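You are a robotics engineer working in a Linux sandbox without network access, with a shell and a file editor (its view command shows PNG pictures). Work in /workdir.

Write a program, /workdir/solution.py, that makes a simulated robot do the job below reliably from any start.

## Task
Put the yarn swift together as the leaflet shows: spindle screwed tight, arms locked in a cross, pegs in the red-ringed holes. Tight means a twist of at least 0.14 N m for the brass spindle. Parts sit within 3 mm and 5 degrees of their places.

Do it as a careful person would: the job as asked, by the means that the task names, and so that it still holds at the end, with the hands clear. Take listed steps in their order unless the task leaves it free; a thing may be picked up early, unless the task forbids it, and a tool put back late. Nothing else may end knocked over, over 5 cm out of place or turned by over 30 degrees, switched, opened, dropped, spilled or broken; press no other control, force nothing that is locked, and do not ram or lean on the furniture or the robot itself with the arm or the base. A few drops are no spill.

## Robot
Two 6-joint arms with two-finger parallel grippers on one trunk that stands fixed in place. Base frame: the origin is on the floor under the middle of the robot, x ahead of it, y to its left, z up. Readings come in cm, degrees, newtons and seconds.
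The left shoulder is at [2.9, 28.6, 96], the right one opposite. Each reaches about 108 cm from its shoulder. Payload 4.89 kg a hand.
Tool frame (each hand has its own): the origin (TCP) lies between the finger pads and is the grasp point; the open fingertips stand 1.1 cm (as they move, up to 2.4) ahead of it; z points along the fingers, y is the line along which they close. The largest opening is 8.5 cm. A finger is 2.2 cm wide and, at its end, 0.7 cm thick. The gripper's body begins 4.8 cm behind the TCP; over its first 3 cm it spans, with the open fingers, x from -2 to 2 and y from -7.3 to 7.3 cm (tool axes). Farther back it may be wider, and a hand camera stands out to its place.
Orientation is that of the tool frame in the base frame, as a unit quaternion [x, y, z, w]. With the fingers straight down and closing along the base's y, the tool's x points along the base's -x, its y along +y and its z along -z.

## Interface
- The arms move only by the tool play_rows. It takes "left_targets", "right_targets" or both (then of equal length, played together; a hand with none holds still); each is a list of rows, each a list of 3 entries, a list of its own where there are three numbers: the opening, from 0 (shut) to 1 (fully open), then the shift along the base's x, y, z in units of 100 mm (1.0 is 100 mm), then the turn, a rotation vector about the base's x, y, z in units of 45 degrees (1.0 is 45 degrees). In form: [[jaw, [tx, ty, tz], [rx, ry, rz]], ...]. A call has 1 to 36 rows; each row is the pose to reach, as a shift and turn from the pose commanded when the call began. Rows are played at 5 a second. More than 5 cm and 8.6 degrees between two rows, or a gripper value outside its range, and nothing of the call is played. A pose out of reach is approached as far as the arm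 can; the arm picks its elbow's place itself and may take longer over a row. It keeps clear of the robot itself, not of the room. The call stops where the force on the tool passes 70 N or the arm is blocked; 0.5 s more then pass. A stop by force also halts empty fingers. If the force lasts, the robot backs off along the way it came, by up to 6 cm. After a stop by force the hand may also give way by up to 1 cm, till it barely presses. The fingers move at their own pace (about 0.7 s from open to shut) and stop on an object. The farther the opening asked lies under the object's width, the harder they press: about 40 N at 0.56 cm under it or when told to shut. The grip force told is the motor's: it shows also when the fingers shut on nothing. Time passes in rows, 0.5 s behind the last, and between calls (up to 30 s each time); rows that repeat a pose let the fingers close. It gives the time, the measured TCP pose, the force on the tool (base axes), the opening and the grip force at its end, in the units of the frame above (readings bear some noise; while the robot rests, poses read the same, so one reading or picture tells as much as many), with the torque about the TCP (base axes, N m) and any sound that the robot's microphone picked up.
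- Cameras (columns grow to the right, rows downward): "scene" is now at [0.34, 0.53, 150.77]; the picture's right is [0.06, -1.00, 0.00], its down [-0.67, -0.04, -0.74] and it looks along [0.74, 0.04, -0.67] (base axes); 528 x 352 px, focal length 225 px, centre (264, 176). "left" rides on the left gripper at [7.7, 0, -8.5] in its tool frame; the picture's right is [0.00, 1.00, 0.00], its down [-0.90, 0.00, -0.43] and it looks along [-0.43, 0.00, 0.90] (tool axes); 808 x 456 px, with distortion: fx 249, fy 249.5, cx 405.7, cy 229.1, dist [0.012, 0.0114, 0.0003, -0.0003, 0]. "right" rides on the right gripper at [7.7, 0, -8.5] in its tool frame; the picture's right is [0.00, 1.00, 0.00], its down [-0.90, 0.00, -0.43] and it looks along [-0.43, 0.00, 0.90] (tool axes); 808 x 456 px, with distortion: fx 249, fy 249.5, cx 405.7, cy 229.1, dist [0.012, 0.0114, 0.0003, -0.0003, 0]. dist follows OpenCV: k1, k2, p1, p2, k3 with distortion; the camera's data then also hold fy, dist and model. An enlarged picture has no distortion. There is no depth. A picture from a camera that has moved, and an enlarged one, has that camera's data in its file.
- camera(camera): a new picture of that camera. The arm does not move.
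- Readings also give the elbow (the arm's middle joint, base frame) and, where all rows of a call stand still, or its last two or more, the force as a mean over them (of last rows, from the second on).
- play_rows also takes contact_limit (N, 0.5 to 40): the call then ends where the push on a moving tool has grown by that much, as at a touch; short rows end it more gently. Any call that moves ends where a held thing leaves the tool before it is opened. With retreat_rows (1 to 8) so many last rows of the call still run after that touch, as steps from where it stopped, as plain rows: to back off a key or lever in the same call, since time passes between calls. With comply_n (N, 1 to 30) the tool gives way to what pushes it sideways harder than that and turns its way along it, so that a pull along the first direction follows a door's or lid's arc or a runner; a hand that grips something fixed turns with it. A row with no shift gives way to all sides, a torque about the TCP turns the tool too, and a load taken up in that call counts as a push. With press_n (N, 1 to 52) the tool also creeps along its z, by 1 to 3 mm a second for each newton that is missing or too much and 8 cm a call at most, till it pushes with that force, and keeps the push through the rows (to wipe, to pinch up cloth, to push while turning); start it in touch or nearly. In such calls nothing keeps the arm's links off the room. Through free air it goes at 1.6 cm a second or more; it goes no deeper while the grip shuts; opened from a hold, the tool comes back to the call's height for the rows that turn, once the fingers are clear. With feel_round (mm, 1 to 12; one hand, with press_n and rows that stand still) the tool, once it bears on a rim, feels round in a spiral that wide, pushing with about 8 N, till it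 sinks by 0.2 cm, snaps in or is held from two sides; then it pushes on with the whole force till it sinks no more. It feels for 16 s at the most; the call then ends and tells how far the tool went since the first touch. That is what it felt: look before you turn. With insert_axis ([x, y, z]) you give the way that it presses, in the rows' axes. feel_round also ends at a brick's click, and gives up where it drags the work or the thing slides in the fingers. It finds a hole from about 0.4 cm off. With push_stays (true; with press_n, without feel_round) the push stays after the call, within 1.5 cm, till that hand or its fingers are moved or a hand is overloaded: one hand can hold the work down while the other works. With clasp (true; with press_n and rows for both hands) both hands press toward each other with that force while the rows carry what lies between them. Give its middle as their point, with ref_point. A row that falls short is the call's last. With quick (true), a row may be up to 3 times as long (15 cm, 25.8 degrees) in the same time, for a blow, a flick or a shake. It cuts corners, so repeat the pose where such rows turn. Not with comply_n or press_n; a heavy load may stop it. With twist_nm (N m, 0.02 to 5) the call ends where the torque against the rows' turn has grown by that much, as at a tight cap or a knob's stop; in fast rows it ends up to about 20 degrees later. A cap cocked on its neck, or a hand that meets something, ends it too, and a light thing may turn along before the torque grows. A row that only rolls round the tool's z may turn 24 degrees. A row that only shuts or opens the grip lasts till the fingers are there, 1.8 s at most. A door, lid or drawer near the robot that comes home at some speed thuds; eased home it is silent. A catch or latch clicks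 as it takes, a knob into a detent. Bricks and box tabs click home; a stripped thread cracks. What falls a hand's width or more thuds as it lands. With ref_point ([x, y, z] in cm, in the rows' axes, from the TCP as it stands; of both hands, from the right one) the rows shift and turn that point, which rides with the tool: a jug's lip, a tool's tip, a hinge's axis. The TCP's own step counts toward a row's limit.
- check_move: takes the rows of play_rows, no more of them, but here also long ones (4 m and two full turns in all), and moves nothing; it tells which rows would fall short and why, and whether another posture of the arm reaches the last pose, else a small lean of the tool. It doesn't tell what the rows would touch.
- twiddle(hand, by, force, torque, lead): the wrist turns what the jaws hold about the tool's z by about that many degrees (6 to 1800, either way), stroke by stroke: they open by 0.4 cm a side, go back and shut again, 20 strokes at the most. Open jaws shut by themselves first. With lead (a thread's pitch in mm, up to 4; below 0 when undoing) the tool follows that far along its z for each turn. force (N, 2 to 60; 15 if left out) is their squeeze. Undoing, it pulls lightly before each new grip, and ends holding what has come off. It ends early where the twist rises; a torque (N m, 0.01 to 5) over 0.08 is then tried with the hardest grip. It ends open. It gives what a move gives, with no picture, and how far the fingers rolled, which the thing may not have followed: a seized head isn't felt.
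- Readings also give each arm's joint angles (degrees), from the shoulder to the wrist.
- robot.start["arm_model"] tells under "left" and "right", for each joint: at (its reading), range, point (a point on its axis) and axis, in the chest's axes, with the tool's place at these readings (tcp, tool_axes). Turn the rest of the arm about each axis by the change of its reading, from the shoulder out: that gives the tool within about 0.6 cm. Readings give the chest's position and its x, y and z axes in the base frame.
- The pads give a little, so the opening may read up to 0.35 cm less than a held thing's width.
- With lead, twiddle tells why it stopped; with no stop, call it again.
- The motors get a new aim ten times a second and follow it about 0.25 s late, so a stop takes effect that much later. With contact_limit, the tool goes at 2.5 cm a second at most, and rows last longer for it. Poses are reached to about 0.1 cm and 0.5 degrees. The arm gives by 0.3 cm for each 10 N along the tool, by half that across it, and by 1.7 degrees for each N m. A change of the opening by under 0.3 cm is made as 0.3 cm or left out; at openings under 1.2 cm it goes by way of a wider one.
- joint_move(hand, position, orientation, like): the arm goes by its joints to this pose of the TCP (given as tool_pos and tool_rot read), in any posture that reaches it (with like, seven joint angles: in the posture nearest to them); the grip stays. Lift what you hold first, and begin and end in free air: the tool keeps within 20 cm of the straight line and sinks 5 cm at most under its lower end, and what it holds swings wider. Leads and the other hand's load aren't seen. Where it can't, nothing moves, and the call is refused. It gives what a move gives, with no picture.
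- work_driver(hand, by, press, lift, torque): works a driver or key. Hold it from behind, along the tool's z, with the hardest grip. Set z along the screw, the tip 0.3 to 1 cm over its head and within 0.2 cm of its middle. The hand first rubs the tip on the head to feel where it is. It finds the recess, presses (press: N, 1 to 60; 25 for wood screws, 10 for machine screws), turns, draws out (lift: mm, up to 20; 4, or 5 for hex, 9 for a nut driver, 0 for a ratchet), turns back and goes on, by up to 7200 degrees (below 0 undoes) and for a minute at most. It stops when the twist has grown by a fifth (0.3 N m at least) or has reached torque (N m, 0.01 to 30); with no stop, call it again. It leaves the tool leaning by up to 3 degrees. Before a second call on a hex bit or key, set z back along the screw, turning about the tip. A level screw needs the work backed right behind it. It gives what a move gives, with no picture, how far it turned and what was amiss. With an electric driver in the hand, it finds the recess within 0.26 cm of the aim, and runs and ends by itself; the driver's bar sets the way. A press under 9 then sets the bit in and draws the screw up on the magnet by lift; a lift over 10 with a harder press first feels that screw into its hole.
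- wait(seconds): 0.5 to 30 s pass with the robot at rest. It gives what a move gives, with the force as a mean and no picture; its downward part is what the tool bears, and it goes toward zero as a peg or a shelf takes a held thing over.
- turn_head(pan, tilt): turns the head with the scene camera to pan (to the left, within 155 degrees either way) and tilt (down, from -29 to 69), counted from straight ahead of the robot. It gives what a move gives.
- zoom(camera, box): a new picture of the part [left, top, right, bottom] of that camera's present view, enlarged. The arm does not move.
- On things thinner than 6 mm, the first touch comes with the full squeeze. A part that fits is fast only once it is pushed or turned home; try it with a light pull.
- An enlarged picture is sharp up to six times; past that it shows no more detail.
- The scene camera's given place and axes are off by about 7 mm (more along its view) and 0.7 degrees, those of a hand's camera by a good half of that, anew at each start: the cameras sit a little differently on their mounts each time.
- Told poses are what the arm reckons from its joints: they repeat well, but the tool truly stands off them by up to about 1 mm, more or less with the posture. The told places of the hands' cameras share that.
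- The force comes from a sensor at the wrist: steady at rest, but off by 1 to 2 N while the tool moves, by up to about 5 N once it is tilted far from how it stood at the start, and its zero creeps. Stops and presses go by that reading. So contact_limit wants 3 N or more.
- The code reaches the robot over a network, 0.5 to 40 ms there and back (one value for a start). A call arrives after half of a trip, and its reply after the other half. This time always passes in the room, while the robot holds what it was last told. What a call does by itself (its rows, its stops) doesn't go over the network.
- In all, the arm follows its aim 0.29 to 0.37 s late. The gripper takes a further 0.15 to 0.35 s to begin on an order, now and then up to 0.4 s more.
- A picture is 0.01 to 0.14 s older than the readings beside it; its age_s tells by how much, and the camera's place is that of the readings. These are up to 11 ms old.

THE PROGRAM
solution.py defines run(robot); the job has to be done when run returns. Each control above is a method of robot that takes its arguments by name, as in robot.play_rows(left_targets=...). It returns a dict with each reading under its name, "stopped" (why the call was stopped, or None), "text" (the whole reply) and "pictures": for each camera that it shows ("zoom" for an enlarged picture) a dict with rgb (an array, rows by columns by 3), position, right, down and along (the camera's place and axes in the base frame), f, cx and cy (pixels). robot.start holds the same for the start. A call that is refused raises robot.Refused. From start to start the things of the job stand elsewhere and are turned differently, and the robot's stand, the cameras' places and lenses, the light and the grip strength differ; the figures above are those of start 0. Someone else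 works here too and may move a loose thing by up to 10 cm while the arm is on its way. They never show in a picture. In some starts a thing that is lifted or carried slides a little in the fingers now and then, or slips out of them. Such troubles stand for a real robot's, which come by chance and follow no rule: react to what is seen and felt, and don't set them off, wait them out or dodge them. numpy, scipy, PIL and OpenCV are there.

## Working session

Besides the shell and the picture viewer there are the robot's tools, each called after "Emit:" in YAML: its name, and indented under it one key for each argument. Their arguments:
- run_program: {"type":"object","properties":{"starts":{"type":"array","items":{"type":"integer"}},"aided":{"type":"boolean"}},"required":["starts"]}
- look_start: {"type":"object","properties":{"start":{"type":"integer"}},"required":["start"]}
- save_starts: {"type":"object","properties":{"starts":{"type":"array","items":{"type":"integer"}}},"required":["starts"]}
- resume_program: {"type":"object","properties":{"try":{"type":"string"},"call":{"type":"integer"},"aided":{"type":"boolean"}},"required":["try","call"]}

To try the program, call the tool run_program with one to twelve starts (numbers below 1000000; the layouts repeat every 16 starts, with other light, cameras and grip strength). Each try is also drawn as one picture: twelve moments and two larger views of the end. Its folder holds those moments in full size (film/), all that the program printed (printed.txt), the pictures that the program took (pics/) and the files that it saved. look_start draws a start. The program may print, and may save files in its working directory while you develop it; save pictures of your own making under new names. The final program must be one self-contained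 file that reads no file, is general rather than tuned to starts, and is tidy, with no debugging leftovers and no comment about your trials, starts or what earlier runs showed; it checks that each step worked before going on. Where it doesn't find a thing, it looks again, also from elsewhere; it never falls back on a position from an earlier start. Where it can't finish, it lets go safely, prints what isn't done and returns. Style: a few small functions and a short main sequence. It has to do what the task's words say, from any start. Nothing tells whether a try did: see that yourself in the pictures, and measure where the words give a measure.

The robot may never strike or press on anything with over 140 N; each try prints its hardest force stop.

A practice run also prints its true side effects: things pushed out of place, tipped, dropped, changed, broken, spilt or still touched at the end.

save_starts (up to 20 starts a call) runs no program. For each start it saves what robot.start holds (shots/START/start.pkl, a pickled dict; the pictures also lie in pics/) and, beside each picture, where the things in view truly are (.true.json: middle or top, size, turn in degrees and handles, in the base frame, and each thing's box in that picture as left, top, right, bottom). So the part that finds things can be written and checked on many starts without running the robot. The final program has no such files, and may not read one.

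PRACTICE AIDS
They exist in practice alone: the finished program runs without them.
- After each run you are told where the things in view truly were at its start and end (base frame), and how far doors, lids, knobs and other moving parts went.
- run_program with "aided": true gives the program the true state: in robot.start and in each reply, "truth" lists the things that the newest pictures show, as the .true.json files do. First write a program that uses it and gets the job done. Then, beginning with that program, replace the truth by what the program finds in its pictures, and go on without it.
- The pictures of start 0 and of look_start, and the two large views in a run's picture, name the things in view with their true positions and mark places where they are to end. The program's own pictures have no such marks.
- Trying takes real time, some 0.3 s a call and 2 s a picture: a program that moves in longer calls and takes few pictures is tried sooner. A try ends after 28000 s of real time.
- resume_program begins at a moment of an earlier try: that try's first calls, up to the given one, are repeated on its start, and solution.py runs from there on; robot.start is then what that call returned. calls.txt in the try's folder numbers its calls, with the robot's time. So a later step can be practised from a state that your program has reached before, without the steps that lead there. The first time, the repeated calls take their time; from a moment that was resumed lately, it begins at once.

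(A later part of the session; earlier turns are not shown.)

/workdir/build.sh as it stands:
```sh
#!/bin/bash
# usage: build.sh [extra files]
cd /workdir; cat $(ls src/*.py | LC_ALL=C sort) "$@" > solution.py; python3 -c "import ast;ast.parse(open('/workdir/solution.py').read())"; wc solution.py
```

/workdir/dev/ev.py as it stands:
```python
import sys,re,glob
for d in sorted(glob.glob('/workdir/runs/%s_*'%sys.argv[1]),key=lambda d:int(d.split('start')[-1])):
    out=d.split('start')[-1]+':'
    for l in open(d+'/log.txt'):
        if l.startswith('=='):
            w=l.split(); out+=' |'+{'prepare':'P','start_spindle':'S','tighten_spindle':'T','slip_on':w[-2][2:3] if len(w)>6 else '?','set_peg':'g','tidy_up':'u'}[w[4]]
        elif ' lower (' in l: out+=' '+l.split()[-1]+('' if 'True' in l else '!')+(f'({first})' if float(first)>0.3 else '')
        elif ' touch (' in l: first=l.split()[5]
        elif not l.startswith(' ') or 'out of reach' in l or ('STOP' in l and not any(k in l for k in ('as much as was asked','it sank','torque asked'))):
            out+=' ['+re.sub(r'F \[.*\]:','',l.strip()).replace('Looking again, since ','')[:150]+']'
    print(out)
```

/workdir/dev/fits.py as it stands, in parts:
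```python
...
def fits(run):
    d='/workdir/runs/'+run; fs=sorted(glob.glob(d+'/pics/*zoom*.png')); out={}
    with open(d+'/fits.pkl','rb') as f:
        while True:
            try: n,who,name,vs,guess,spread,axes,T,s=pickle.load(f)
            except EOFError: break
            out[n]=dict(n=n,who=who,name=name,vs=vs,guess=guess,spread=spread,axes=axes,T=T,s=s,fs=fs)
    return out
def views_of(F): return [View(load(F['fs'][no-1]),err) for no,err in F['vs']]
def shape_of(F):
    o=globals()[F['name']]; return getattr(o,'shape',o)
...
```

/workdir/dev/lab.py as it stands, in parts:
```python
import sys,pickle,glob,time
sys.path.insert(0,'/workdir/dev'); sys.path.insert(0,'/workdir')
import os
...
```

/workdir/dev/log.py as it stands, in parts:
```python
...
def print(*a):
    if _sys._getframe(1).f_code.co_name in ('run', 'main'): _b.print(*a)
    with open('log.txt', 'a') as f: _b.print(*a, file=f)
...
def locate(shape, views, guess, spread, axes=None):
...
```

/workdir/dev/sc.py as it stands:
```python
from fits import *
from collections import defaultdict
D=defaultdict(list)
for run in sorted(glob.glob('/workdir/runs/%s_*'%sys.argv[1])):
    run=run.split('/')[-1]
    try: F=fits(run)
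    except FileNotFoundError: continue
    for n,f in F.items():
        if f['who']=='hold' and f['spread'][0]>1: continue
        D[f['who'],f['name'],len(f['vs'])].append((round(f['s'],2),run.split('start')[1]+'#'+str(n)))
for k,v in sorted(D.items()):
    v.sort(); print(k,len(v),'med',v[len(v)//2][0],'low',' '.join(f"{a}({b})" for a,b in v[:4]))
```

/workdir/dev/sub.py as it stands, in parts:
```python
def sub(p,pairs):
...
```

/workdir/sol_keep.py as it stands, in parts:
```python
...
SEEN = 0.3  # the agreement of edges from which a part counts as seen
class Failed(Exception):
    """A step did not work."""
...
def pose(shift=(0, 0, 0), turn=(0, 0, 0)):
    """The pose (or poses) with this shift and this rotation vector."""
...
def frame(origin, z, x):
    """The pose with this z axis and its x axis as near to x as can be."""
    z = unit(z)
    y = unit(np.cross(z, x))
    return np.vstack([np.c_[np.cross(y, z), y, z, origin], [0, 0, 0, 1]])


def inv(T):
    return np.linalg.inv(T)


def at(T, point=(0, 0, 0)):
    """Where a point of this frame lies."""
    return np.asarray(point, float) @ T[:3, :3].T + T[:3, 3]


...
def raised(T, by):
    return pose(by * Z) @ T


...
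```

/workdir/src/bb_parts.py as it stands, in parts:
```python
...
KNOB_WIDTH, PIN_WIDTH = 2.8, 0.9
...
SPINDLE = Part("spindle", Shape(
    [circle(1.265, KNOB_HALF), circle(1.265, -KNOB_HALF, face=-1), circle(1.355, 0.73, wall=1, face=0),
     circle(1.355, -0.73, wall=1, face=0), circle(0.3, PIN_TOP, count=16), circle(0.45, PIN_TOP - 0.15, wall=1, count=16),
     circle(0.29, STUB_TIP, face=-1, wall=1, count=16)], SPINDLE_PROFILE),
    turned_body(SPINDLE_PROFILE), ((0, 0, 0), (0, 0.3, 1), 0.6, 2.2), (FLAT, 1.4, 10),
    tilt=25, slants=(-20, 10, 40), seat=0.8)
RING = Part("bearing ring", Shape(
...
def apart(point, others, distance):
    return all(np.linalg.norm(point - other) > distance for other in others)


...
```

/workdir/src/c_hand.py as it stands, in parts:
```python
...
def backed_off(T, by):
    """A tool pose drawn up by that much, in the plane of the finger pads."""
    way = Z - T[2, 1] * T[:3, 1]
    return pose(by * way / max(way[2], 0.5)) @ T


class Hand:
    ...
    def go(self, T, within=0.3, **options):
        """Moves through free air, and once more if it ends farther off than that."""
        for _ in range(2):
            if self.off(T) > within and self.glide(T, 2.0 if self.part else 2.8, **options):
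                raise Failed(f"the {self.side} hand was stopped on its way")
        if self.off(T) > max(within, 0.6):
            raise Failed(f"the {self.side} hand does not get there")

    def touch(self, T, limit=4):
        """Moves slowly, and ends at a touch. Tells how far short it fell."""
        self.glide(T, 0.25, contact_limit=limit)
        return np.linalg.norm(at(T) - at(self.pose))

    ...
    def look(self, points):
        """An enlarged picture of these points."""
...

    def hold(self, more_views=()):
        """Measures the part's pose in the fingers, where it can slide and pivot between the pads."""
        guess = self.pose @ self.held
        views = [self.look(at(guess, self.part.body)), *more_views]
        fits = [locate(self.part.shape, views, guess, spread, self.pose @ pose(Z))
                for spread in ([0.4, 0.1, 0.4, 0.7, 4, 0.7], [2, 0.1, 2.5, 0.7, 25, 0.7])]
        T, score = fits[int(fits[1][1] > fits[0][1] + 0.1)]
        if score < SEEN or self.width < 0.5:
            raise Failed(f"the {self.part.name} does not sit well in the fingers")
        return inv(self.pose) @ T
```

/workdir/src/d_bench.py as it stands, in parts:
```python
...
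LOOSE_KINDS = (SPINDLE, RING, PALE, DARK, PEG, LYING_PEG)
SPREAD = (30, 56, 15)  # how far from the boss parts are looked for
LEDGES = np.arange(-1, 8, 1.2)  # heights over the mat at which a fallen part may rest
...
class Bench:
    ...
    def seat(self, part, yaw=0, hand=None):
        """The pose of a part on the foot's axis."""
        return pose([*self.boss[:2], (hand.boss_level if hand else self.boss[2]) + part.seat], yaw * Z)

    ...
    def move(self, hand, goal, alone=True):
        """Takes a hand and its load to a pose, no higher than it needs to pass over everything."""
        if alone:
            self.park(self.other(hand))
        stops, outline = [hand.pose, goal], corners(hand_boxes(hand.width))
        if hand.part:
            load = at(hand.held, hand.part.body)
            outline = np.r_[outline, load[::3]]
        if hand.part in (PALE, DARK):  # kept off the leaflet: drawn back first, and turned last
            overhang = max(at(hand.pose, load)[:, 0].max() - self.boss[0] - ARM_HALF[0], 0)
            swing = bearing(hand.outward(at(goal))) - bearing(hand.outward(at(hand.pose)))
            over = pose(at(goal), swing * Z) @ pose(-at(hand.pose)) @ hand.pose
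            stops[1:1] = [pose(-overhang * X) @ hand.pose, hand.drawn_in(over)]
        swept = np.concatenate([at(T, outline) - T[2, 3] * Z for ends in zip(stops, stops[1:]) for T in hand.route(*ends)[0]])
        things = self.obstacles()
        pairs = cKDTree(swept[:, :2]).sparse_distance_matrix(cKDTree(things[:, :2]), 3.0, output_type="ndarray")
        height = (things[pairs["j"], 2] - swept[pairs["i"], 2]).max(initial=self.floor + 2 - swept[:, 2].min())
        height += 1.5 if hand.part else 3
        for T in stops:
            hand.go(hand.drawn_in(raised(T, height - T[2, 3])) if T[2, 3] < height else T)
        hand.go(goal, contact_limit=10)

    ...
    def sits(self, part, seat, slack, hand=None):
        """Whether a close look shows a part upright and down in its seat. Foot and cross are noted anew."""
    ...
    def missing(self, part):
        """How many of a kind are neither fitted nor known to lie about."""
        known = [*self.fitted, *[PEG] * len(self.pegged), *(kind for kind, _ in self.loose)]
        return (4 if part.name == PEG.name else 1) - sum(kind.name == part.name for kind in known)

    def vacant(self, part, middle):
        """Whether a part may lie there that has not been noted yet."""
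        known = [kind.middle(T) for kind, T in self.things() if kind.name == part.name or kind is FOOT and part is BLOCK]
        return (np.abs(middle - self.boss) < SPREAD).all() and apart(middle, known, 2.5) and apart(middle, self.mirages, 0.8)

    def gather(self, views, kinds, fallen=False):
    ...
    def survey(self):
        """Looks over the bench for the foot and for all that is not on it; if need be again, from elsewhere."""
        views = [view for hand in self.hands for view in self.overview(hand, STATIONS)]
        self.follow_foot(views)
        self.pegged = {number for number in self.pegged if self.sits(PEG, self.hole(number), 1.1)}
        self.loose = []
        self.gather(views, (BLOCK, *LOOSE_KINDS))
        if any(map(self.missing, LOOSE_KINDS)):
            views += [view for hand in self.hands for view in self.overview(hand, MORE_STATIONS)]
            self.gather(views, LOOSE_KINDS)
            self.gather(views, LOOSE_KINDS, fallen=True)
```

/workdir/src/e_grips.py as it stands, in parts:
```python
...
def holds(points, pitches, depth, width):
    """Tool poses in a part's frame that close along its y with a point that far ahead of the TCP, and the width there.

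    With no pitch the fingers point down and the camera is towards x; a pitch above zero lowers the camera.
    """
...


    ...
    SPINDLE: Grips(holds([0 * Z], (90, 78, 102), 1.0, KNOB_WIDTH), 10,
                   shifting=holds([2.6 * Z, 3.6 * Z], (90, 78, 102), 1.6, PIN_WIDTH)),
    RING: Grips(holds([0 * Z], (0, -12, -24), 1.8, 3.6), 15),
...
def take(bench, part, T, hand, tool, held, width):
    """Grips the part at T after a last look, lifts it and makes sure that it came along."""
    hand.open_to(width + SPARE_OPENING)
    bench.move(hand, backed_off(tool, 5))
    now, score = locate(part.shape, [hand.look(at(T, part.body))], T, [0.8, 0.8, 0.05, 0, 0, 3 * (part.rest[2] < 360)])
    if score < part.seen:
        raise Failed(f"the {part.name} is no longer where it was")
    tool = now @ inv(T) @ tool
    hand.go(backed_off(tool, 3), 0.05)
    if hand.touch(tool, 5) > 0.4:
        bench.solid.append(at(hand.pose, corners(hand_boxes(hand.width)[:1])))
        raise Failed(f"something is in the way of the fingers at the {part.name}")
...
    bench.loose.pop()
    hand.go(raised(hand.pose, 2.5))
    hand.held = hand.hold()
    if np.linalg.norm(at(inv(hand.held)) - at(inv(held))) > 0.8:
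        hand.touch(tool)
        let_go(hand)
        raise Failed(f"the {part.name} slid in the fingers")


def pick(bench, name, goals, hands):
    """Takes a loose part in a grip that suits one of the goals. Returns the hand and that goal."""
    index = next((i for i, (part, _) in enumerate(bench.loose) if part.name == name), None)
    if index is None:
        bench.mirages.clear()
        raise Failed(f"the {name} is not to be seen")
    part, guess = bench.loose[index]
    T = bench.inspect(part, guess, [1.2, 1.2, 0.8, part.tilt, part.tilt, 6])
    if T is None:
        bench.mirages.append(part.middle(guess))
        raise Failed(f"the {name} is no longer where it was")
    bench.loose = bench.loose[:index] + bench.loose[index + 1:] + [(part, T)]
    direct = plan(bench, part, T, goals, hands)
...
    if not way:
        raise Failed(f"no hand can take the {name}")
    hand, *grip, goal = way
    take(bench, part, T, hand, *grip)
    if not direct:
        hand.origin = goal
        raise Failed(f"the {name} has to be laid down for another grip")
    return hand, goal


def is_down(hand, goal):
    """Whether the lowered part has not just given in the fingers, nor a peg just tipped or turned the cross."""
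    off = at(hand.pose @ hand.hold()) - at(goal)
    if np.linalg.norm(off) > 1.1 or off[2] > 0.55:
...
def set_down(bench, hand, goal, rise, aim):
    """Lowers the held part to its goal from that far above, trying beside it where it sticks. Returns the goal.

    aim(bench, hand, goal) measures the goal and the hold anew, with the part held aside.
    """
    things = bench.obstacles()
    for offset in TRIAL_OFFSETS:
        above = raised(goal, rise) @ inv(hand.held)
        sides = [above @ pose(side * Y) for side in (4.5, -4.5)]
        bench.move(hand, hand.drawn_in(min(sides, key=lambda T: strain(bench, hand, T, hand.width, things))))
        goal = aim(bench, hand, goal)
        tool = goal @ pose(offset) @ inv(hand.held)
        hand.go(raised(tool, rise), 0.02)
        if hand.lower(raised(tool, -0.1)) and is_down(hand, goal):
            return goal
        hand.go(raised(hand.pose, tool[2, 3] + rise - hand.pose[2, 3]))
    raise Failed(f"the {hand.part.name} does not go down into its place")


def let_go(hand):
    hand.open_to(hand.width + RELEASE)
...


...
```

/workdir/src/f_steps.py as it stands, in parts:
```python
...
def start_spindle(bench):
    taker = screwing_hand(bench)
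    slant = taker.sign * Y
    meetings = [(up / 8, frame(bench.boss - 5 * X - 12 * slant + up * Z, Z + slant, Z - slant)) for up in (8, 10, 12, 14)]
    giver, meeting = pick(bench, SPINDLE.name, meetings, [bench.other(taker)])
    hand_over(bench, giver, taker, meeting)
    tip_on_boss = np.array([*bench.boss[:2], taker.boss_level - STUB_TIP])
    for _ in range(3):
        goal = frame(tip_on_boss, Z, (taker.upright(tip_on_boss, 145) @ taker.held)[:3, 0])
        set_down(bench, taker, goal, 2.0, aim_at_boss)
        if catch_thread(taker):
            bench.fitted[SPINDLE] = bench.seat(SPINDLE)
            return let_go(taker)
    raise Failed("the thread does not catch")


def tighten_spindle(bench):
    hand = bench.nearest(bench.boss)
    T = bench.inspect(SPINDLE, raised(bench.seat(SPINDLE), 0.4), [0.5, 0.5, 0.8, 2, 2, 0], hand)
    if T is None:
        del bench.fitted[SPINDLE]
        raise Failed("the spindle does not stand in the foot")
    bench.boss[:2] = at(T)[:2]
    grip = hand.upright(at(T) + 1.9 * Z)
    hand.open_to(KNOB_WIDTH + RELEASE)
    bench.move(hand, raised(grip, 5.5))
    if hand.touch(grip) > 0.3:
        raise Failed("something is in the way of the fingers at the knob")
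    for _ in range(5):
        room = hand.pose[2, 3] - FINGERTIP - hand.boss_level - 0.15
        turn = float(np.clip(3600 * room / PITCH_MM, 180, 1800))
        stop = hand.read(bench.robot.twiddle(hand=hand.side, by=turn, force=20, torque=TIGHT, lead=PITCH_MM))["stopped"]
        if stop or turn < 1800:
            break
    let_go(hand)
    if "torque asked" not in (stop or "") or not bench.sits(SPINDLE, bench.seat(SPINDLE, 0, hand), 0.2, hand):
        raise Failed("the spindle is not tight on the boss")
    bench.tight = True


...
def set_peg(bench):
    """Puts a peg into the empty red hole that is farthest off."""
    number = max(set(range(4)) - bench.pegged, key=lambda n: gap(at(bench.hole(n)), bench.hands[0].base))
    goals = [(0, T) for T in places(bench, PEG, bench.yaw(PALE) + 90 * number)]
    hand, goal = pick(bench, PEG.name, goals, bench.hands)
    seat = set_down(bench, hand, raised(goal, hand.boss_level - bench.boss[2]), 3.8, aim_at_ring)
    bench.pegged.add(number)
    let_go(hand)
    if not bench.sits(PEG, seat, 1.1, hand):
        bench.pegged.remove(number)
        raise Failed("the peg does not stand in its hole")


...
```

```bash
cd /workdir && python3 - <<'E'
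import sys
sys.path.insert(0,'/workdir/dev')
from sub import sub
sub('c_hand.py',[
(("    def hold(",None),'''    def hold(self, more_views=()):
        """Measures the part's pose in the fingers, where it can slide down and pivot between the pads."""
        shape, guess = self.part.shape, self.pose @ self.held
        slid = backed_off(self.pose, -1.7) @ self.held
        views = [self.look(np.r_[at(guess, self.part.body), at(slid, self.part.body) - 0.5 * Z]), *more_views]
        pads, way = self.pose @ pose(Z), at(guess) - at(slid)
        T, score = locate(shape, views, guess, [0.4, 0.1, 0.4, 0.7, 4, 0.7], pads)
        T, score = max((T, score + 0.1), locate(shape, views, guess, [2, 0.1, 2.5, 0.7, 25, 0.7], pads),
                       locate(shape, views, slid, [0.3, 0.1, 1.4, 0.7, 4, 0.7], frame(at(pads), way, np.cross(pads[:3, 1], way))),
                       key=lambda fit: fit[1])
        if score < SEEN + 0.1 or self.width < 0.5:
            raise Failed(f"the {self.part.name} does not sit well in the fingers")
        return inv(self.pose) @ T
'''),
])
sub('bb_parts.py',[("slants=(-20, 10, 40)","slants=(-20, 10, 40, 75)")])
sub('d_bench.py',[
("height += 1.5 if hand.part else 3\n","height += 3\n"),
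("SPREAD = (30, 56, 15)  # how far from the boss parts are looked for","SEARCHED = (-28, -56, -6), (22, 56, 12)  # the box round the boss in which parts are looked for"),
("""        return (np.abs(middle - self.boss) < SPREAD).all() and apart(middle, known, 2.5) and apart(middle, self.mirages, 0.8)
""","""        inside = (np.clip(middle - self.boss, *SEARCHED) == middle - self.boss).all()
        return inside and apart(middle, known, 2.5) and apart(middle, self.mirages, 0.8)
"""),
("""        if any(map(self.missing, LOOSE_KINDS)):
""","""        if self.missing(SPINDLE):
            self.sits(SPINDLE, raised(self.seat(SPINDLE), 0.4), 0.7)
        if any(map(self.missing, LOOSE_KINDS)):
"""),
])
sub('e_grips.py',[
("shifting=holds([2.6 * Z, 3.6 * Z], (90, 78, 102), 1.6, PIN_WIDTH)),","shifting=holds([2.6 * Z, 3.6 * Z], (90, 78, 102, 45), 1.6, PIN_WIDTH)),"),
('"""Grips the part at T after a last look, lifts it and makes sure that it came along."""','"""Grips the part at T after a last look, and lifts it."""'),
(("""    hand.held = hand.hold()
    if np.linalg.norm(at(inv(hand.held))""","def pick("),"\n\n"),
("""    hand, *grip, goal = way
    take(bench, part, T, hand, *grip)
""","""    hand, tool, held, width, goal = way
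    take(bench, part, T, hand, tool, held, width)
"""),
("""for another grip")
""","""for another grip")
    hand.held = hand.hold()
    if np.linalg.norm(at(inv(hand.held)) - at(inv(held))) > 0.8:
        hand.touch(tool)
        let_go(hand)
        raise Failed(f"the {name} slid in the fingers")
"""),
("""        hand.go(raised(hand.pose, tool[2, 3] + rise - hand.pose[2, 3]))
""","""        hand.go(raised(hand.pose, max(tool[2, 3] + rise - hand.pose[2, 3], 2.5)))
        hand.held = hand.hold()
"""),
])
sub('f_steps.py',[
("goal, 2.0, aim_at_boss)","goal, 3.0, aim_at_boss)"),
(", 3.8, aim_at_ring)",", 4.2, aim_at_ring)"),
("bench.seat(SPINDLE, 0, hand), 0.2, hand)","bench.seat(SPINDLE, 0, hand), 0.33, hand)"),
])
E
sed -n '/^def take/,/^def is_down/p' src/e_grips.py
cd dev && cat > hs.py <<'E'
from fits import *
for d in sorted(glob.glob('/workdir/runs/025_start4[1-46]')+glob.glob('/workdir/runs/023_start2[57]')+['/workdir/runs/022_start5','/workdir/runs/019_start4']):
    run=d.split('/')[-1]; F=fits(run); mx=-1
    for n,f in F.items():
        if f['who']=='hold' and f['spread'][0]<1:
            pads=f['axes']; tool=pads@pose(-Z); slid=backed_off(tool,-1.7)@inv(tool)@f['guess']; way=at(f['guess'])-at(slid)
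            T,s=locate(shape_of(f),views_of(f),slid,[0.3,0.1,1.4,0.7,4,0.7],frame(at(pads),way,np.cross(pads[:3,1],way)))
            dist=np.linalg.norm(at(T)-at(f['T']))
            if s-f['s']>0.0 and dist>0.3 or f['s']<0.35: print(run,n,f['name'],f"narrow {f['s']:.2f} wide {F[n+1]['s']:.2f} slid {s:.2f} by {at(T)-at(f['guess'])} views {len(f['vs'])}")
E
python3 hs.py
```

```text
def take(bench, part, T, hand, tool, held, width):
    """Grips the part at T after a last look, and lifts it."""
    hand.open_to(width + SPARE_OPENING)
    bench.move(hand, backed_off(tool, 5))
    now, score = locate(part.shape, [hand.look(at(T, part.body))], T, [0.8, 0.8, 0.05, 0, 0, 3 * (part.rest[2] < 360)])
    if score < part.seen:
        raise Failed(f"the {part.name} is no longer where it was")
    tool = now @ inv(T) @ tool
    hand.go(backed_off(tool, 3), 0.05)
    if hand.touch(tool, 5) > 0.4:
        bench.solid.append(at(hand.pose, corners(hand_boxes(hand.width)[:1])))
        raise Failed(f"something is in the way of the fingers at the {part.name}")
    hand.grip(LYING_PEG if part is PEG else part, held, width)
    bench.loose.pop()
    hand.go(raised(hand.pose, 2.5))


def pick(bench, name, goals, hands):
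    """Takes a loose part in a grip that suits one of the goals. Returns the hand and that goal."""
    index = next((i for i, (part, _) in enumerate(bench.loose) if part.name == name), None)
    if index is None:
        bench.mirages.clear()
        raise Failed(f"the {name} is not to be seen")
    part, guess = bench.loose[index]
    T = bench.inspect(part, guess, [1.2, 1.2, 0.8, part.tilt, part.tilt, 6])
    if T is None:
        bench.mirages.append(part.middle(guess))
        raise Failed(f"the {name} is no longer where it was")
    bench.loose = bench.loose[:index] + bench.loose[index + 1:] + [(part, T)]
    direct = plan(bench, part, T, goals, hands)
    way = direct or plan(bench, part, T, free_places(bench, part, T, hands), bench.hands, anyhow=True)
    if not way:
        raise Failed(f"no hand can take the {name}")
    hand, tool, held, width, goal = way
    take(bench, part, T, hand, tool, held, width)
    if not direct:
        hand.origin = goal
        raise Failed(f"the {name} has to be laid down for another grip")
    hand.held = hand.hold()
    if np.linalg.norm(at(inv(hand.held)) - at(inv(held))) > 0.8:
        hand.touch(tool)
        let_go(hand)
        raise Failed(f"the {name} slid in the fingers")
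    return hand, goal


def is_down(hand, goal):
019_start4 70 LYING_PEG narrow 0.31 wide 0.53 slid 0.54 by [-0.012 -0.049 -2.385] views 1
019_start4 74 LYING_PEG narrow 0.30 wide 0.29 slid 0.50 by [ 0.045 -0.026 -2.864] views 2
019_start4 78 LYING_PEG narrow 0.29 wide 0.28 slid 0.55 by [ 0.281 -0.166 -2.712] views 2
023_start27 92 LYING_PEG narrow 0.44 wide 0.44 slid 0.57 by [-0.     0.011 -1.106] views 1
023_start27 95 LYING_PEG narrow 0.45 wide 0.46 slid 0.58 by [-0.003  0.013 -1.118] views 1
025_start41 3 SPINDLE narrow 0.17 wide 0.18 slid 0.23 by [ 0.069 -0.179 -0.641] views 1
025_start41 5 SPINDLE narrow 0.17 wide 0.19 slid 0.21 by [ 0.093 -0.16  -0.61 ] views 1
025_start41 67 LYING_PEG narrow 0.51 wide 0.47 slid 0.51 by [ 0.581  0.094 -0.042] views 1
025_start43 10 SPINDLE narrow 0.27 wide 0.28 slid 0.44 by [ 0.066 -0.042 -1.801] views 1
025_start43 12 SPINDLE narrow 0.27 wide 0.32 slid 0.41 by [ 0.101 -0.136 -1.806] views 1
025_start44 3 SPINDLE narrow 0.31 wide 0.28 slid 0.28 by [ 0.145  0.187 -0.088] views 1
025_start44 5 SPINDLE narrow 0.32 wide 0.24 slid 0.32 by [ 0.226  0.272 -0.477] views 1
```

```bash
cd /workdir && sed -i 's/if score < SEEN + 0.1 or/if score < SEEN + 0.06 or/' src/c_hand.py && sed -i "s/if f\['who'\]=='hold' and f\['spread'\]\[0\]>1: continue/if f['who']=='hold' and f['spread'][0]!=0.4: continue/" dev/sc.py && cat > dev/e.sh <<'E'
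python3 /workdir/dev/ev.py $1 | sed 's/; the commanded[^]]*\]/]/g; s/stopped in row [0-9]* ([a-z]* hand): //g; s/\[the [a-z]* hand was stopped on its way\]//g; s/ has to be laid down for another grip/ SHIFT/g; s/the held thing left the tool/LOST/g' | cut -c1-700
E
./build.sh dev/log.py && python3 -c "import solution"
```

```text
 1263  8064 62512 solution.py
```

Emit:
run_program:
  starts: [40,43,41,50,48,49,51,53,54,60,63,57]

```text
start 40: the program ran to its end; ended at 1020 s after 394 calls; force stops 0; side effects: none; picture: runs/026_start40/film.png
truly, at the start (base frame, cm): bearing ring middle [77.5, -33.5, 76.3], turned -90.0 degrees; pale swift arm middle [82.5, 34.4, 76.0], turned -86.0 degrees; dark swift arm middle [92.7, -24.5, 76.0], turned -92.0 degrees; yarn peg middle [76.5, 33.0, 80.3], turned -90.0 degrees; yarn peg middle [76.5, 28.2, 80.3], turned -90.0 degrees; yarn peg middle [76.5, 23.4, 80.3], turned -90.0 degrees; yarn peg middle [76.5, 18.6, 80.3], turned -90.0 degrees; brass spindle middle [86.4, -27.9, 76.5], turned 159.0 degrees
truly, at the end (base frame, cm): bearing ring middle [81.5, -2.0, 80.1], turned -93.0 degrees; pale swift arm middle [81.5, -2.0, 81.4], turned -90.0 degrees; dark swift arm middle [81.5, -2.0, 81.4], turned 0.0 degrees; yarn peg middle [81.6, -14.5, 85.8], turned -47.0 degrees; yarn peg middle [81.4, 10.5, 85.8], turned -167.0 degrees; yarn peg middle [69.0, -2.2, 85.8], turned -108.0 degrees; yarn peg middle [94.0, -1.9, 85.8], turned -125.0 degrees; brass spindle middle [81.5, -2.0, 80.4], turned -164.0 degrees
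Looking again, since the spindle has to be laid down for another grip

start 43: the program ran to its end; ended at 2355 s after 884 calls; force stops 0; side effects: none; picture: runs/026_start43/film.png
truly, at the start (base frame, cm): bearing ring middle [82.5, -23.5, 76.3], turned -90.0 degrees; pale swift arm middle [94.6, 40.3, 76.0], turned -71.0 degrees; dark swift arm middle [97.7, -14.5, 76.0], turned -92.0 degrees; yarn peg middle [81.5, 43.0, 80.3], turned -90.0 degrees; yarn peg middle [81.5, 38.2, 80.3], turned -90.0 degrees; yarn peg middle [81.5, 33.4, 80.3], turned -90.0 degrees; yarn peg middle [81.5, 28.6, 80.3], turned -90.0 degrees; brass spindle middle [88.7, -3.3, 76.5], turned -3.0 degrees
truly, at the end (base frame, cm): bearing ring middle [86.4, 8.0, 80.1], turned 178.0 degrees; pale swift arm middle [86.5, 8.0, 81.4], turned 0.0 degrees; dark swift arm middle [86.5, 8.0, 81.4], turned -90.0 degrees; yarn peg middle [86.4, 20.5, 85.8], turned -107.0 degrees; yarn peg middle [86.6, -4.5, 85.8], turned 178.0 degrees; yarn peg middle [99.0, 8.1, 85.7], turned -169.0 degrees; yarn peg middle [115.7, 42.4, 74.8], turned -138.0 degrees
Looking again, since the left hand was stopped on its way
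Looking again, since the peg is not to be seen
Looking again, since the peg is not to be seen
Looking again, since the peg is not to be seen
Looking again, since the peg is not to be seen
Looking again, since the peg is not to be seen
Looking again, since the peg is not to be seen
Looking again, since the peg is not to be seen
Looking again, since the peg is not to be seen
Looking again, since the peg is not to be seen
Looking again, since the peg is not to be seen
Looking again, since the peg is not to be seen
Not done: set peg 4 of 4

start 41: the program ran to its end; ended at 1029 s after 394 calls; force stops 0; side effects: none; picture: runs/026_start41/film.png
truly, at the start (base frame, cm): bearing ring middle [82.5, -33.5, 76.3], turned -90.0 degrees; pale swift arm middle [94.7, 29.8, 76.0], turned -112.0 degrees; dark swift arm middle [97.7, -24.5, 76.0], turned -92.0 degrees; yarn peg middle [81.5, 33.0, 80.3], turned -90.0 degrees; yarn peg middle [81.5, 28.2, 80.3], turned -90.0 degrees; yarn peg middle [81.5, 23.4, 80.3], turned -90.0 degrees; yarn peg middle [81.5, 18.6, 80.3], turned -90.0 degrees; brass spindle middle [77.6, -24.7, 76.5], turned -47.0 degrees
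truly, at the end (base frame, cm): pale swift arm middle [86.5, -2.0, 81.4], turned 21.0 degrees; dark swift arm middle [86.5, -2.0, 81.4], turned -69.0 degrees; yarn peg middle [74.8, -6.4, 85.8], turned -116.0 degrees; yarn peg middle [98.2, 2.4, 85.8], turned -116.0 degrees; yarn peg middle [82.1, 9.7, 85.8], turned -103.0 degrees; yarn peg middle [90.9, -13.7, 85.8], turned -134.0 degrees; brass spindle middle [86.5, -2.0, 80.4], turned 97.0 degrees
Looking again, since the spindle has to be laid down for another grip

start 50: the program ran to its end; ended at 984 s after 389 calls; force stops 0; side effects: none; picture: runs/026_start50/film.png
truly, at the start (base frame, cm): bearing ring middle [77.5, -23.5, 76.3], turned -90.0 degrees; pale swift arm middle [92.7, 30.5, 76.0], turned -88.0 degrees; dark swift arm middle [92.7, -14.5, 76.0], turned -92.0 degrees; yarn peg middle [76.5, 43.0, 80.3], turned -90.0 degrees; yarn peg middle [76.5, 38.2, 80.3], turned -90.0 degrees; yarn peg middle [76.5, 33.4, 80.3], turned -90.0 degrees; yarn peg middle [76.5, 28.6, 80.3], turned -90.0 degrees; brass spindle middle [78.6, -18.2, 76.7], turned -114.0 degrees; swift foot middle [81.5, 8.0, 76.6], turned -90.0 degrees; yarn swift project board middle [81.5, 8.0, 75.4], turned -90.0 degrees
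truly, at the end (base frame, cm): bearing ring middle [81.5, 7.9, 80.1], turned -43.0 degrees; pale swift arm middle [81.5, 8.0, 81.4], turned -160.0 degrees; dark swift arm middle [81.6, 8.0, 81.4], turned -70.0 degrees; yarn peg middle [69.8, 3.6, 85.8], turned -133.0 degrees; yarn peg middle [77.3, 19.7, 85.8], turned -163.0 degrees; yarn peg middle [85.8, -3.8, 85.8], turned -178.0 degrees; yarn peg middle [93.3, 12.3, 85.8], turned -164.0 degrees; brass spindle middle [81.5, 8.0, 80.4], turned 62.0 degrees
Looking again, since the spindle has to be laid down for another grip

start 48: the program ran to its end; ended at 893 s after 354 calls; force stops 0; side effects: none; picture: runs/026_start48/film.png
truly, at the start (base frame, cm): bearing ring middle [77.5, -28.5, 76.3], turned -90.0 degrees; pale swift arm middle [96.9, 12.9, 76.0], turned -85.0 degrees; dark swift arm middle [94.5, -27.2, 76.0], turned 77.0 degrees; yarn peg middle [76.5, 38.0, 80.3], turned -90.0 degrees; yarn peg middle [76.5, 33.2, 80.3], turned -90.0 degrees; yarn peg middle [76.5, 28.4, 80.3], turned -90.0 degrees; yarn peg middle [76.5, 23.6, 80.3], turned -90.0 degrees; brass spindle middle [83.4, -23.3, 76.5], turned -53.0 degrees; swift foot middle [81.5, 3.0, 76.6], turned -90.0 degrees; yarn swift project board middle [81.5, 3.0, 75.4], turned -90.0 degrees
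truly, at the end (base frame, cm): bearing ring middle [81.5, 3.0, 80.1], turned -58.0 degrees; pale swift arm middle [81.6, 3.0, 81.4], turned -150.0 degrees; dark swift arm middle [81.5, 3.0, 81.4], turned 120.0 degrees; yarn peg middle [70.7, -3.2, 85.8], turned -112.0 degrees; yarn peg middle [92.4, 9.2, 85.8], turned 179.0 degrees; yarn peg middle [75.3, 13.8, 85.8], turned -118.0 degrees; yarn peg middle [87.8, -7.9, 85.8], turned -143.0 degrees; brass spindle middle [81.5, 3.0, 80.4], turned 38.0 degrees

start 49: the program ran to its end; ended at 1004 s after 384 calls; force stops 0; side effects: none; picture: runs/026_start49/film.png
truly, at the start (base frame, cm): bearing ring middle [77.5, -38.5, 76.3], turned -90.0 degrees; pale swift arm middle [92.7, 15.5, 76.0], turned -88.0 degrees; dark swift arm middle [89.9, -34.4, 76.0], turned 90.0 degrees; yarn peg middle [76.5, 28.0, 80.3], turned -90.0 degrees; yarn peg middle [76.5, 23.2, 80.3], turned -90.0 degrees; yarn peg middle [76.5, 18.4, 80.3], turned -90.0 degrees; yarn peg middle [76.5, 13.6, 80.3], turned -90.0 degrees; brass spindle middle [73.6, -19.1, 76.5], turned 28.0 degrees; swift foot middle [81.5, -7.0, 76.6], turned -90.0 degrees; yarn swift project board middle [81.5, -7.0, 75.4], turned -90.0 degrees
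truly, at the end (base frame, cm): pale swift arm middle [81.5, -7.0, 81.4], turned -90.0 degrees; dark swift arm middle [81.5, -7.0, 81.4], turned -180.0 degrees; yarn peg middle [81.5, -19.5, 85.8], turned -48.0 degrees; yarn peg middle [81.5, 5.5, 85.8], turned -33.0 degrees; yarn peg middle [69.0, -7.1, 85.8], turned -109.0 degrees; yarn peg middle [94.0, -7.0, 85.8], turned -139.0 degrees; brass spindle middle [81.5, -7.0, 80.4], turned 157.0 degrees
Looking again, since the spindle is no longer where it was

start 51: the program ran to its end; ended at 895 s after 355 calls; force stops 0; side effects: none; picture: runs/026_start51/film.png
truly, at the start (base frame, cm): bearing ring middle [77.5, -33.5, 76.3], turned -90.0 degrees; pale swift arm middle [97.4, 28.6, 76.0], turned -173.0 degrees; dark swift arm middle [91.1, -29.5, 76.0], turned 78.0 degrees; yarn peg middle [76.5, 33.0, 80.3], turned -90.0 degrees; yarn peg middle [76.5, 28.2, 80.3], turned -90.0 degrees; yarn peg middle [76.5, 23.4, 80.3], turned -90.0 degrees; yarn peg middle [76.5, 18.6, 80.3], turned -90.0 degrees; brass spindle middle [80.6, -16.7, 76.5], turned -37.0 degrees; swift foot middle [81.5, -2.0, 76.6], turned -90.0 degrees; yarn swift project board middle [81.5, -2.0, 75.4], turned -90.0 degrees
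truly, at the end (base frame, cm): bearing ring middle [81.5, -2.0, 80.1], turned -90.0 degrees; pale swift arm middle [81.4, -2.0, 81.4], turned -170.0 degrees; dark swift arm middle [81.5, -2.0, 81.4], turned 100.0 degrees; yarn peg middle [83.6, -14.3, 85.8], turned -67.0 degrees; yarn peg middle [79.3, 10.3, 85.8], turned 176.0 degrees; yarn peg middle [69.1, -4.1, 85.8], turned -111.0 degrees; yarn peg middle [93.7, 0.2, 85.8], turned -141.0 degrees; brass spindle middle [81.5, -2.0, 80.4], turned 38.0 degrees

start 53: the program ran to its end; ended at 915 s after 364 calls; force stops 0; side effects: none; picture: runs/026_start53/film.png
truly, at the start (base frame, cm): bearing ring middle [77.5, -28.5, 76.3], turned -90.0 degrees; pale swift arm middle [90.4, 30.9, 76.0], turned 101.0 degrees; dark swift arm middle [92.7, -19.5, 76.0], turned -92.0 degrees; yarn peg middle [76.5, 38.0, 80.3], turned -90.0 degrees; yarn peg middle [76.5, 33.2, 80.3], turned -90.0 degrees; yarn peg middle [76.5, 28.4, 80.3], turned -90.0 degrees; yarn peg middle [76.5, 23.6, 80.3], turned -90.0 degrees; brass spindle middle [85.3, -25.0, 76.5], turned 48.0 degrees; swift foot middle [81.5, 3.0, 76.6], turned -90.0 degrees; yarn swift project board middle [81.5, 3.0, 75.4], turned -90.0 degrees
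truly, at the end (base frame, cm): bearing ring middle [81.5, 3.0, 80.1], turned -68.0 degrees; pale swift arm middle [81.5, 3.0, 81.4], turned -160.0 degrees; dark swift arm middle [81.5, 3.0, 81.4], turned -70.0 degrees; yarn peg middle [69.7, -1.3, 85.8], turned -112.0 degrees; yarn peg middle [85.7, -8.8, 85.8], turned 170.0 degrees; yarn peg middle [77.2, 14.7, 85.8], turned -98.0 degrees; yarn peg middle [93.2, 7.2, 85.8], turned -179.0 degrees; brass spindle middle [81.5, 3.0, 80.4], turned 32.0 degrees

start 54: the program ran to its end; ended at 914 s after 358 calls; force stops 0; side effects: none; picture: runs/026_start54/film.png
truly, at the start (base frame, cm): bearing ring middle [77.5, -33.5, 76.3], turned -90.0 degrees; pale swift arm middle [86.2, 33.5, 76.0], turned 94.0 degrees; dark swift arm middle [92.7, -24.5, 76.0], turned -92.0 degrees; yarn peg middle [76.5, 33.0, 80.3], turned -90.0 degrees; yarn peg middle [76.5, 28.2, 80.3], turned -90.0 degrees; yarn peg middle [76.5, 23.4, 80.3], turned -90.0 degrees; yarn peg middle [76.5, 18.6, 80.3], turned -90.0 degrees; brass spindle middle [72.3, -28.2, 76.5], turned 52.0 degrees; swift foot middle [81.5, -2.0, 76.6], turned -90.0 degrees
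truly, at the end (base frame, cm): pale swift arm middle [81.5, -2.0, 81.4], turned 40.0 degrees; dark swift arm middle [81.5, -2.0, 81.4], turned -50.0 degrees; yarn peg middle [91.2, 5.9, 85.8], turned -53.0 degrees; yarn peg middle [71.9, -10.0, 85.8], turned -62.0 degrees; yarn peg middle [73.5, 7.6, 85.8], turned -107.0 degrees; yarn peg middle [89.5, -11.6, 85.8], turned -144.0 degrees; brass spindle middle [81.5, -2.0, 80.4], turned 28.0 degrees

start 60: the program ran to its end; ended at 1022 s after 398 calls; force stops 0; side effects: none; picture: runs/026_start60/film.png
truly, at the start (base frame, cm): bearing ring middle [77.5, -18.5, 76.3], turned -90.0 degrees; pale swift arm middle [94.6, 44.3, 76.0], turned -90.0 degrees; dark swift arm middle [92.7, -9.5, 76.0], turned -92.0 degrees; yarn peg middle [76.5, 48.0, 80.3], turned -90.0 degrees; yarn peg middle [76.5, 43.2, 80.3], turned -90.0 degrees; yarn peg middle [76.5, 38.4, 80.3], turned -90.0 degrees; yarn peg middle [76.5, 33.6, 80.3], turned -90.0 degrees; brass spindle middle [80.5, 2.2, 76.5], turned -127.0 degrees; swift foot middle [81.5, 13.0, 76.6], turned -90.0 degrees
truly, at the end (base frame, cm): bearing ring middle [81.5, 13.0, 80.1], turned 179.0 degrees; pale swift arm middle [81.5, 13.0, 81.4], turned -170.0 degrees; dark swift arm middle [81.4, 13.0, 81.4], turned -80.0 degrees; yarn peg middle [79.3, 25.3, 85.8], turned -166.0 degrees; yarn peg middle [69.1, 10.8, 85.8], turned -122.0 degrees; yarn peg middle [83.6, 0.6, 85.8], turned -173.0 degrees; yarn peg middle [93.8, 15.1, 85.8], turned 177.0 degrees; brass spindle middle [81.5, 13.0, 80.4], turned 99.0 degrees
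Looking again, since the spindle has to be laid down for another grip

start 63: the program ran to its end; ended at 1797 s after 541 calls; force stops 0; side effects: swift spindle on the floor; picture: runs/026_start63/film.png
truly, at the start (base frame, cm): bearing ring middle [77.5, -28.5, 76.3], turned -90.0 degrees; pale swift arm middle [90.3, 34.1, 76.0], turned -64.0 degrees; dark swift arm middle [87.4, -26.6, 76.0], turned -87.0 degrees; yarn peg middle [76.5, 38.0, 80.3], turned -90.0 degrees; yarn peg middle [76.5, 33.2, 80.3], turned -90.0 degrees; yarn peg middle [76.5, 28.4, 80.3], turned -90.0 degrees; yarn peg middle [76.5, 23.6, 80.3], turned -90.0 degrees; brass spindle middle [73.9, -21.8, 76.5], turned 11.0 degrees; swift foot middle [81.5, 3.0, 76.6], turned -90.0 degrees; yarn swift project board middle [81.5, 3.0, 75.4], turned -90.0 degrees
truly, at the end (base frame, cm): bearing ring middle [77.5, -28.5, 76.3], turned -90.0 degrees; pale swift arm middle [90.3, 34.1, 76.0], turned -64.0 degrees; dark swift arm middle [87.4, -26.6, 76.0], turned -87.0 degrees; yarn peg middle [76.5, 38.0, 80.3], turned -90.0 degrees; yarn peg middle [76.5, 33.2, 80.3], turned -90.0 degrees; yarn peg middle [76.5, 28.4, 80.3], turned -90.0 degrees; yarn peg middle [76.5, 23.6, 80.3], turned -90.0 degrees; brass spindle middle [77.5, 13.2, 1.4], turned 155.0 degrees
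Looking again, since the right hand was stopped on its way
Looking again, since the spindle is not to be seen
Looking again, since the spindle is not to be seen
Looking again, since the spindle is not to be seen
Looking again, since the spindle is not to be seen
Looking again, since the spindle is no longer where it was
Looking again, since the spindle is not to be seen
Looking again, since the spindle is not to be seen
Looking again, since the spindle is not to be seen
Looking again, since the spindle is not to be seen
Looking again, since the spindle is not to be seen
Looking again, since the spindle is not to be seen
Not done: set the spindle into the foot
Not done: screw the spindle tight
Not done: put on the bearing ring
Not done: put on the pale arm
Not done: put on the dark arm
Not done: set peg 1 of 4
Not done: set peg 2 of 4
Not done: set peg 3 of 4
Not done: set peg 4 of 4

start 57: the program ran to its end; ended at 897 s after 352 calls; force stops 0; side effects: none; picture: runs/026_start57/film.png
truly, at the start (base frame, cm): bearing ring middle [82.5, -33.5, 76.3], turned -90.0 degrees; pale swift arm middle [94.7, 29.8, 76.0], turned -112.0 degrees; dark swift arm middle [97.7, -24.5, 76.0], turned -92.0 degrees; yarn peg middle [81.5, 33.0, 80.3], turned -90.0 degrees; yarn peg middle [81.5, 28.2, 80.3], turned -90.0 degrees; yarn peg middle [81.5, 23.4, 80.3], turned -90.0 degrees; yarn peg middle [81.5, 18.6, 80.3], turned -90.0 degrees; brass spindle middle [77.6, -24.7, 76.5], turned -47.0 degrees
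truly, at the end (base frame, cm): bearing ring middle [86.5, -1.9, 80.1], turned -90.0 degrees; pale swift arm middle [86.6, -2.0, 81.4], turned 20.0 degrees; dark swift arm middle [86.6, -2.0, 81.4], turned -70.0 degrees; yarn peg middle [98.4, 2.3, 85.8], turned -100.0 degrees; yarn peg middle [82.2, 9.8, 85.8], turned -112.0 degrees; yarn peg middle [74.9, -6.3, 85.8], turned -55.0 degrees; yarn peg middle [90.9, -13.7, 85.8], turned -130.0 degrees; brass spindle middle [86.5, -2.0, 80.4], turned -115.0 degrees
```

```bash
cd /workdir && sh dev/e.sh 026
```

```text
40: |P |S [the spindle SHIFT] |u [t182.2 right STOP at [ 77.49 -21.48  83.07] w 0.0  LOST] 0.92!(0.92) |P |S 0.12 |T |b 0.15 |p 0.22 |d 0.12 |g -0.03 |g 0.00 |g 0.02 |g -0.01 |u
41: |P |S [the spindle SHIFT] |u 1.54!(1.56) |P |S 0.17 |T |b 0.19 |p 0.12 |d 0.11 |g 0.04 |g -0.01 |g -0.05 |g -0.02 |u
43: |P |S 0.03 |T |b 0.24(3.82) |p 0.41!(3.49) 0.08 |d 0.15 |g [t676.1 left STOP at [100.04  12.28  94.42] w 0.0  LOST]  |u |P |g 0.02 |g 0.04 |g 0.01 |g [the peg is not to be seen] |u |P |g [the peg is not to be seen] |u |P |g [the peg is not to be seen] |u |P |g [the peg is not to be seen] |u |P |g [the peg is not to be seen] |u |P |g [the peg is not to be seen] |u |P |g [the peg is not to be seen] |u |P |g [the peg is not to be seen] |u |P |g [the peg is not to be seen] |u |P |g [the peg is not to be seen] |u |P |g [the peg is not to be seen] |u [Not done: set peg 4 of 4]
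48: |P |S 0.11 |T |b 0.15 |p 0.07 |d 0.10 |g 0.09 |g 0.03 |g 0.03 |g -0.04 |u
49: |P |S [the spindle is no longer where it was] |u |P |S -0.00 |T |b 0.19(3.70) |p 0.06 |d 0.10 |g 0.01 |g 0.04 |g -0.05 |g 0.06 |u
50: |P |S [the spindle SHIFT] |u 1.40!(1.41) |P |S 0.07 |T |b 0.15 |p 0.10 |d 0.12 |g -0.06 |g 0.05 |g 0.02 |g 0.05 |u
51: |P |S 0.12 |T |b 0.12 |p 0.06 |d 0.06 |g -0.02(0.74) |g 0.02 |g -0.03 |g 0.05 |u
53: |P |S 0.05 |T |b 0.06 |p 0.08 |d 0.82!(1.97) 0.06 |g 0.03 |g 0.05 |g 0.09 |g -0.00 |u
54: |P |S 0.06 |T |b 0.13 |p 0.10 |d 0.04(2.03) |g 0.07 |g 0.05 |g 0.04 |g -0.02(0.52) |u
57: |P |S 0.01 |T |b 0.09 |p 0.08 |d 0.07 |g 0.05 |g 0.02 |g 0.03 |g -0.04 |u
60: |P |S [the spindle SHIFT] |u 1.57!(1.57) |P |S -0.04 |T |b 0.05 |p 0.02 |d 0.04 |g 0.06 |g 0.01 |g -0.07 |g 0.01 |u
63: |P |S [t180.8 right STOP at [ 73.04 -20.15  83.47] w 0.0  LOST]  |u |P |S [the spindle is not to be seen] |u |P |S [the spindle is not to be seen] |u |P |S [the spindle is not to be seen] |u |P |S [the spindle is not to be seen] |u |P |S [the spindle is no longer where it was] |u |P |S [the spindle is not to be seen] |u |P |S [the spindle is not to be seen] |u |P |S [the spindle is not to be seen] |u |P |S [the spindle is not to be seen] |u |P |S [the spindle is not to be seen] |u |P |S [the spindle is not to be seen] |u [Not done: set the spindle into the foot] [Not done: screw the spindle tight] [Not done: put on the bearing ring] [Not done: put on the pale arm] [Not done: put on the d
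```

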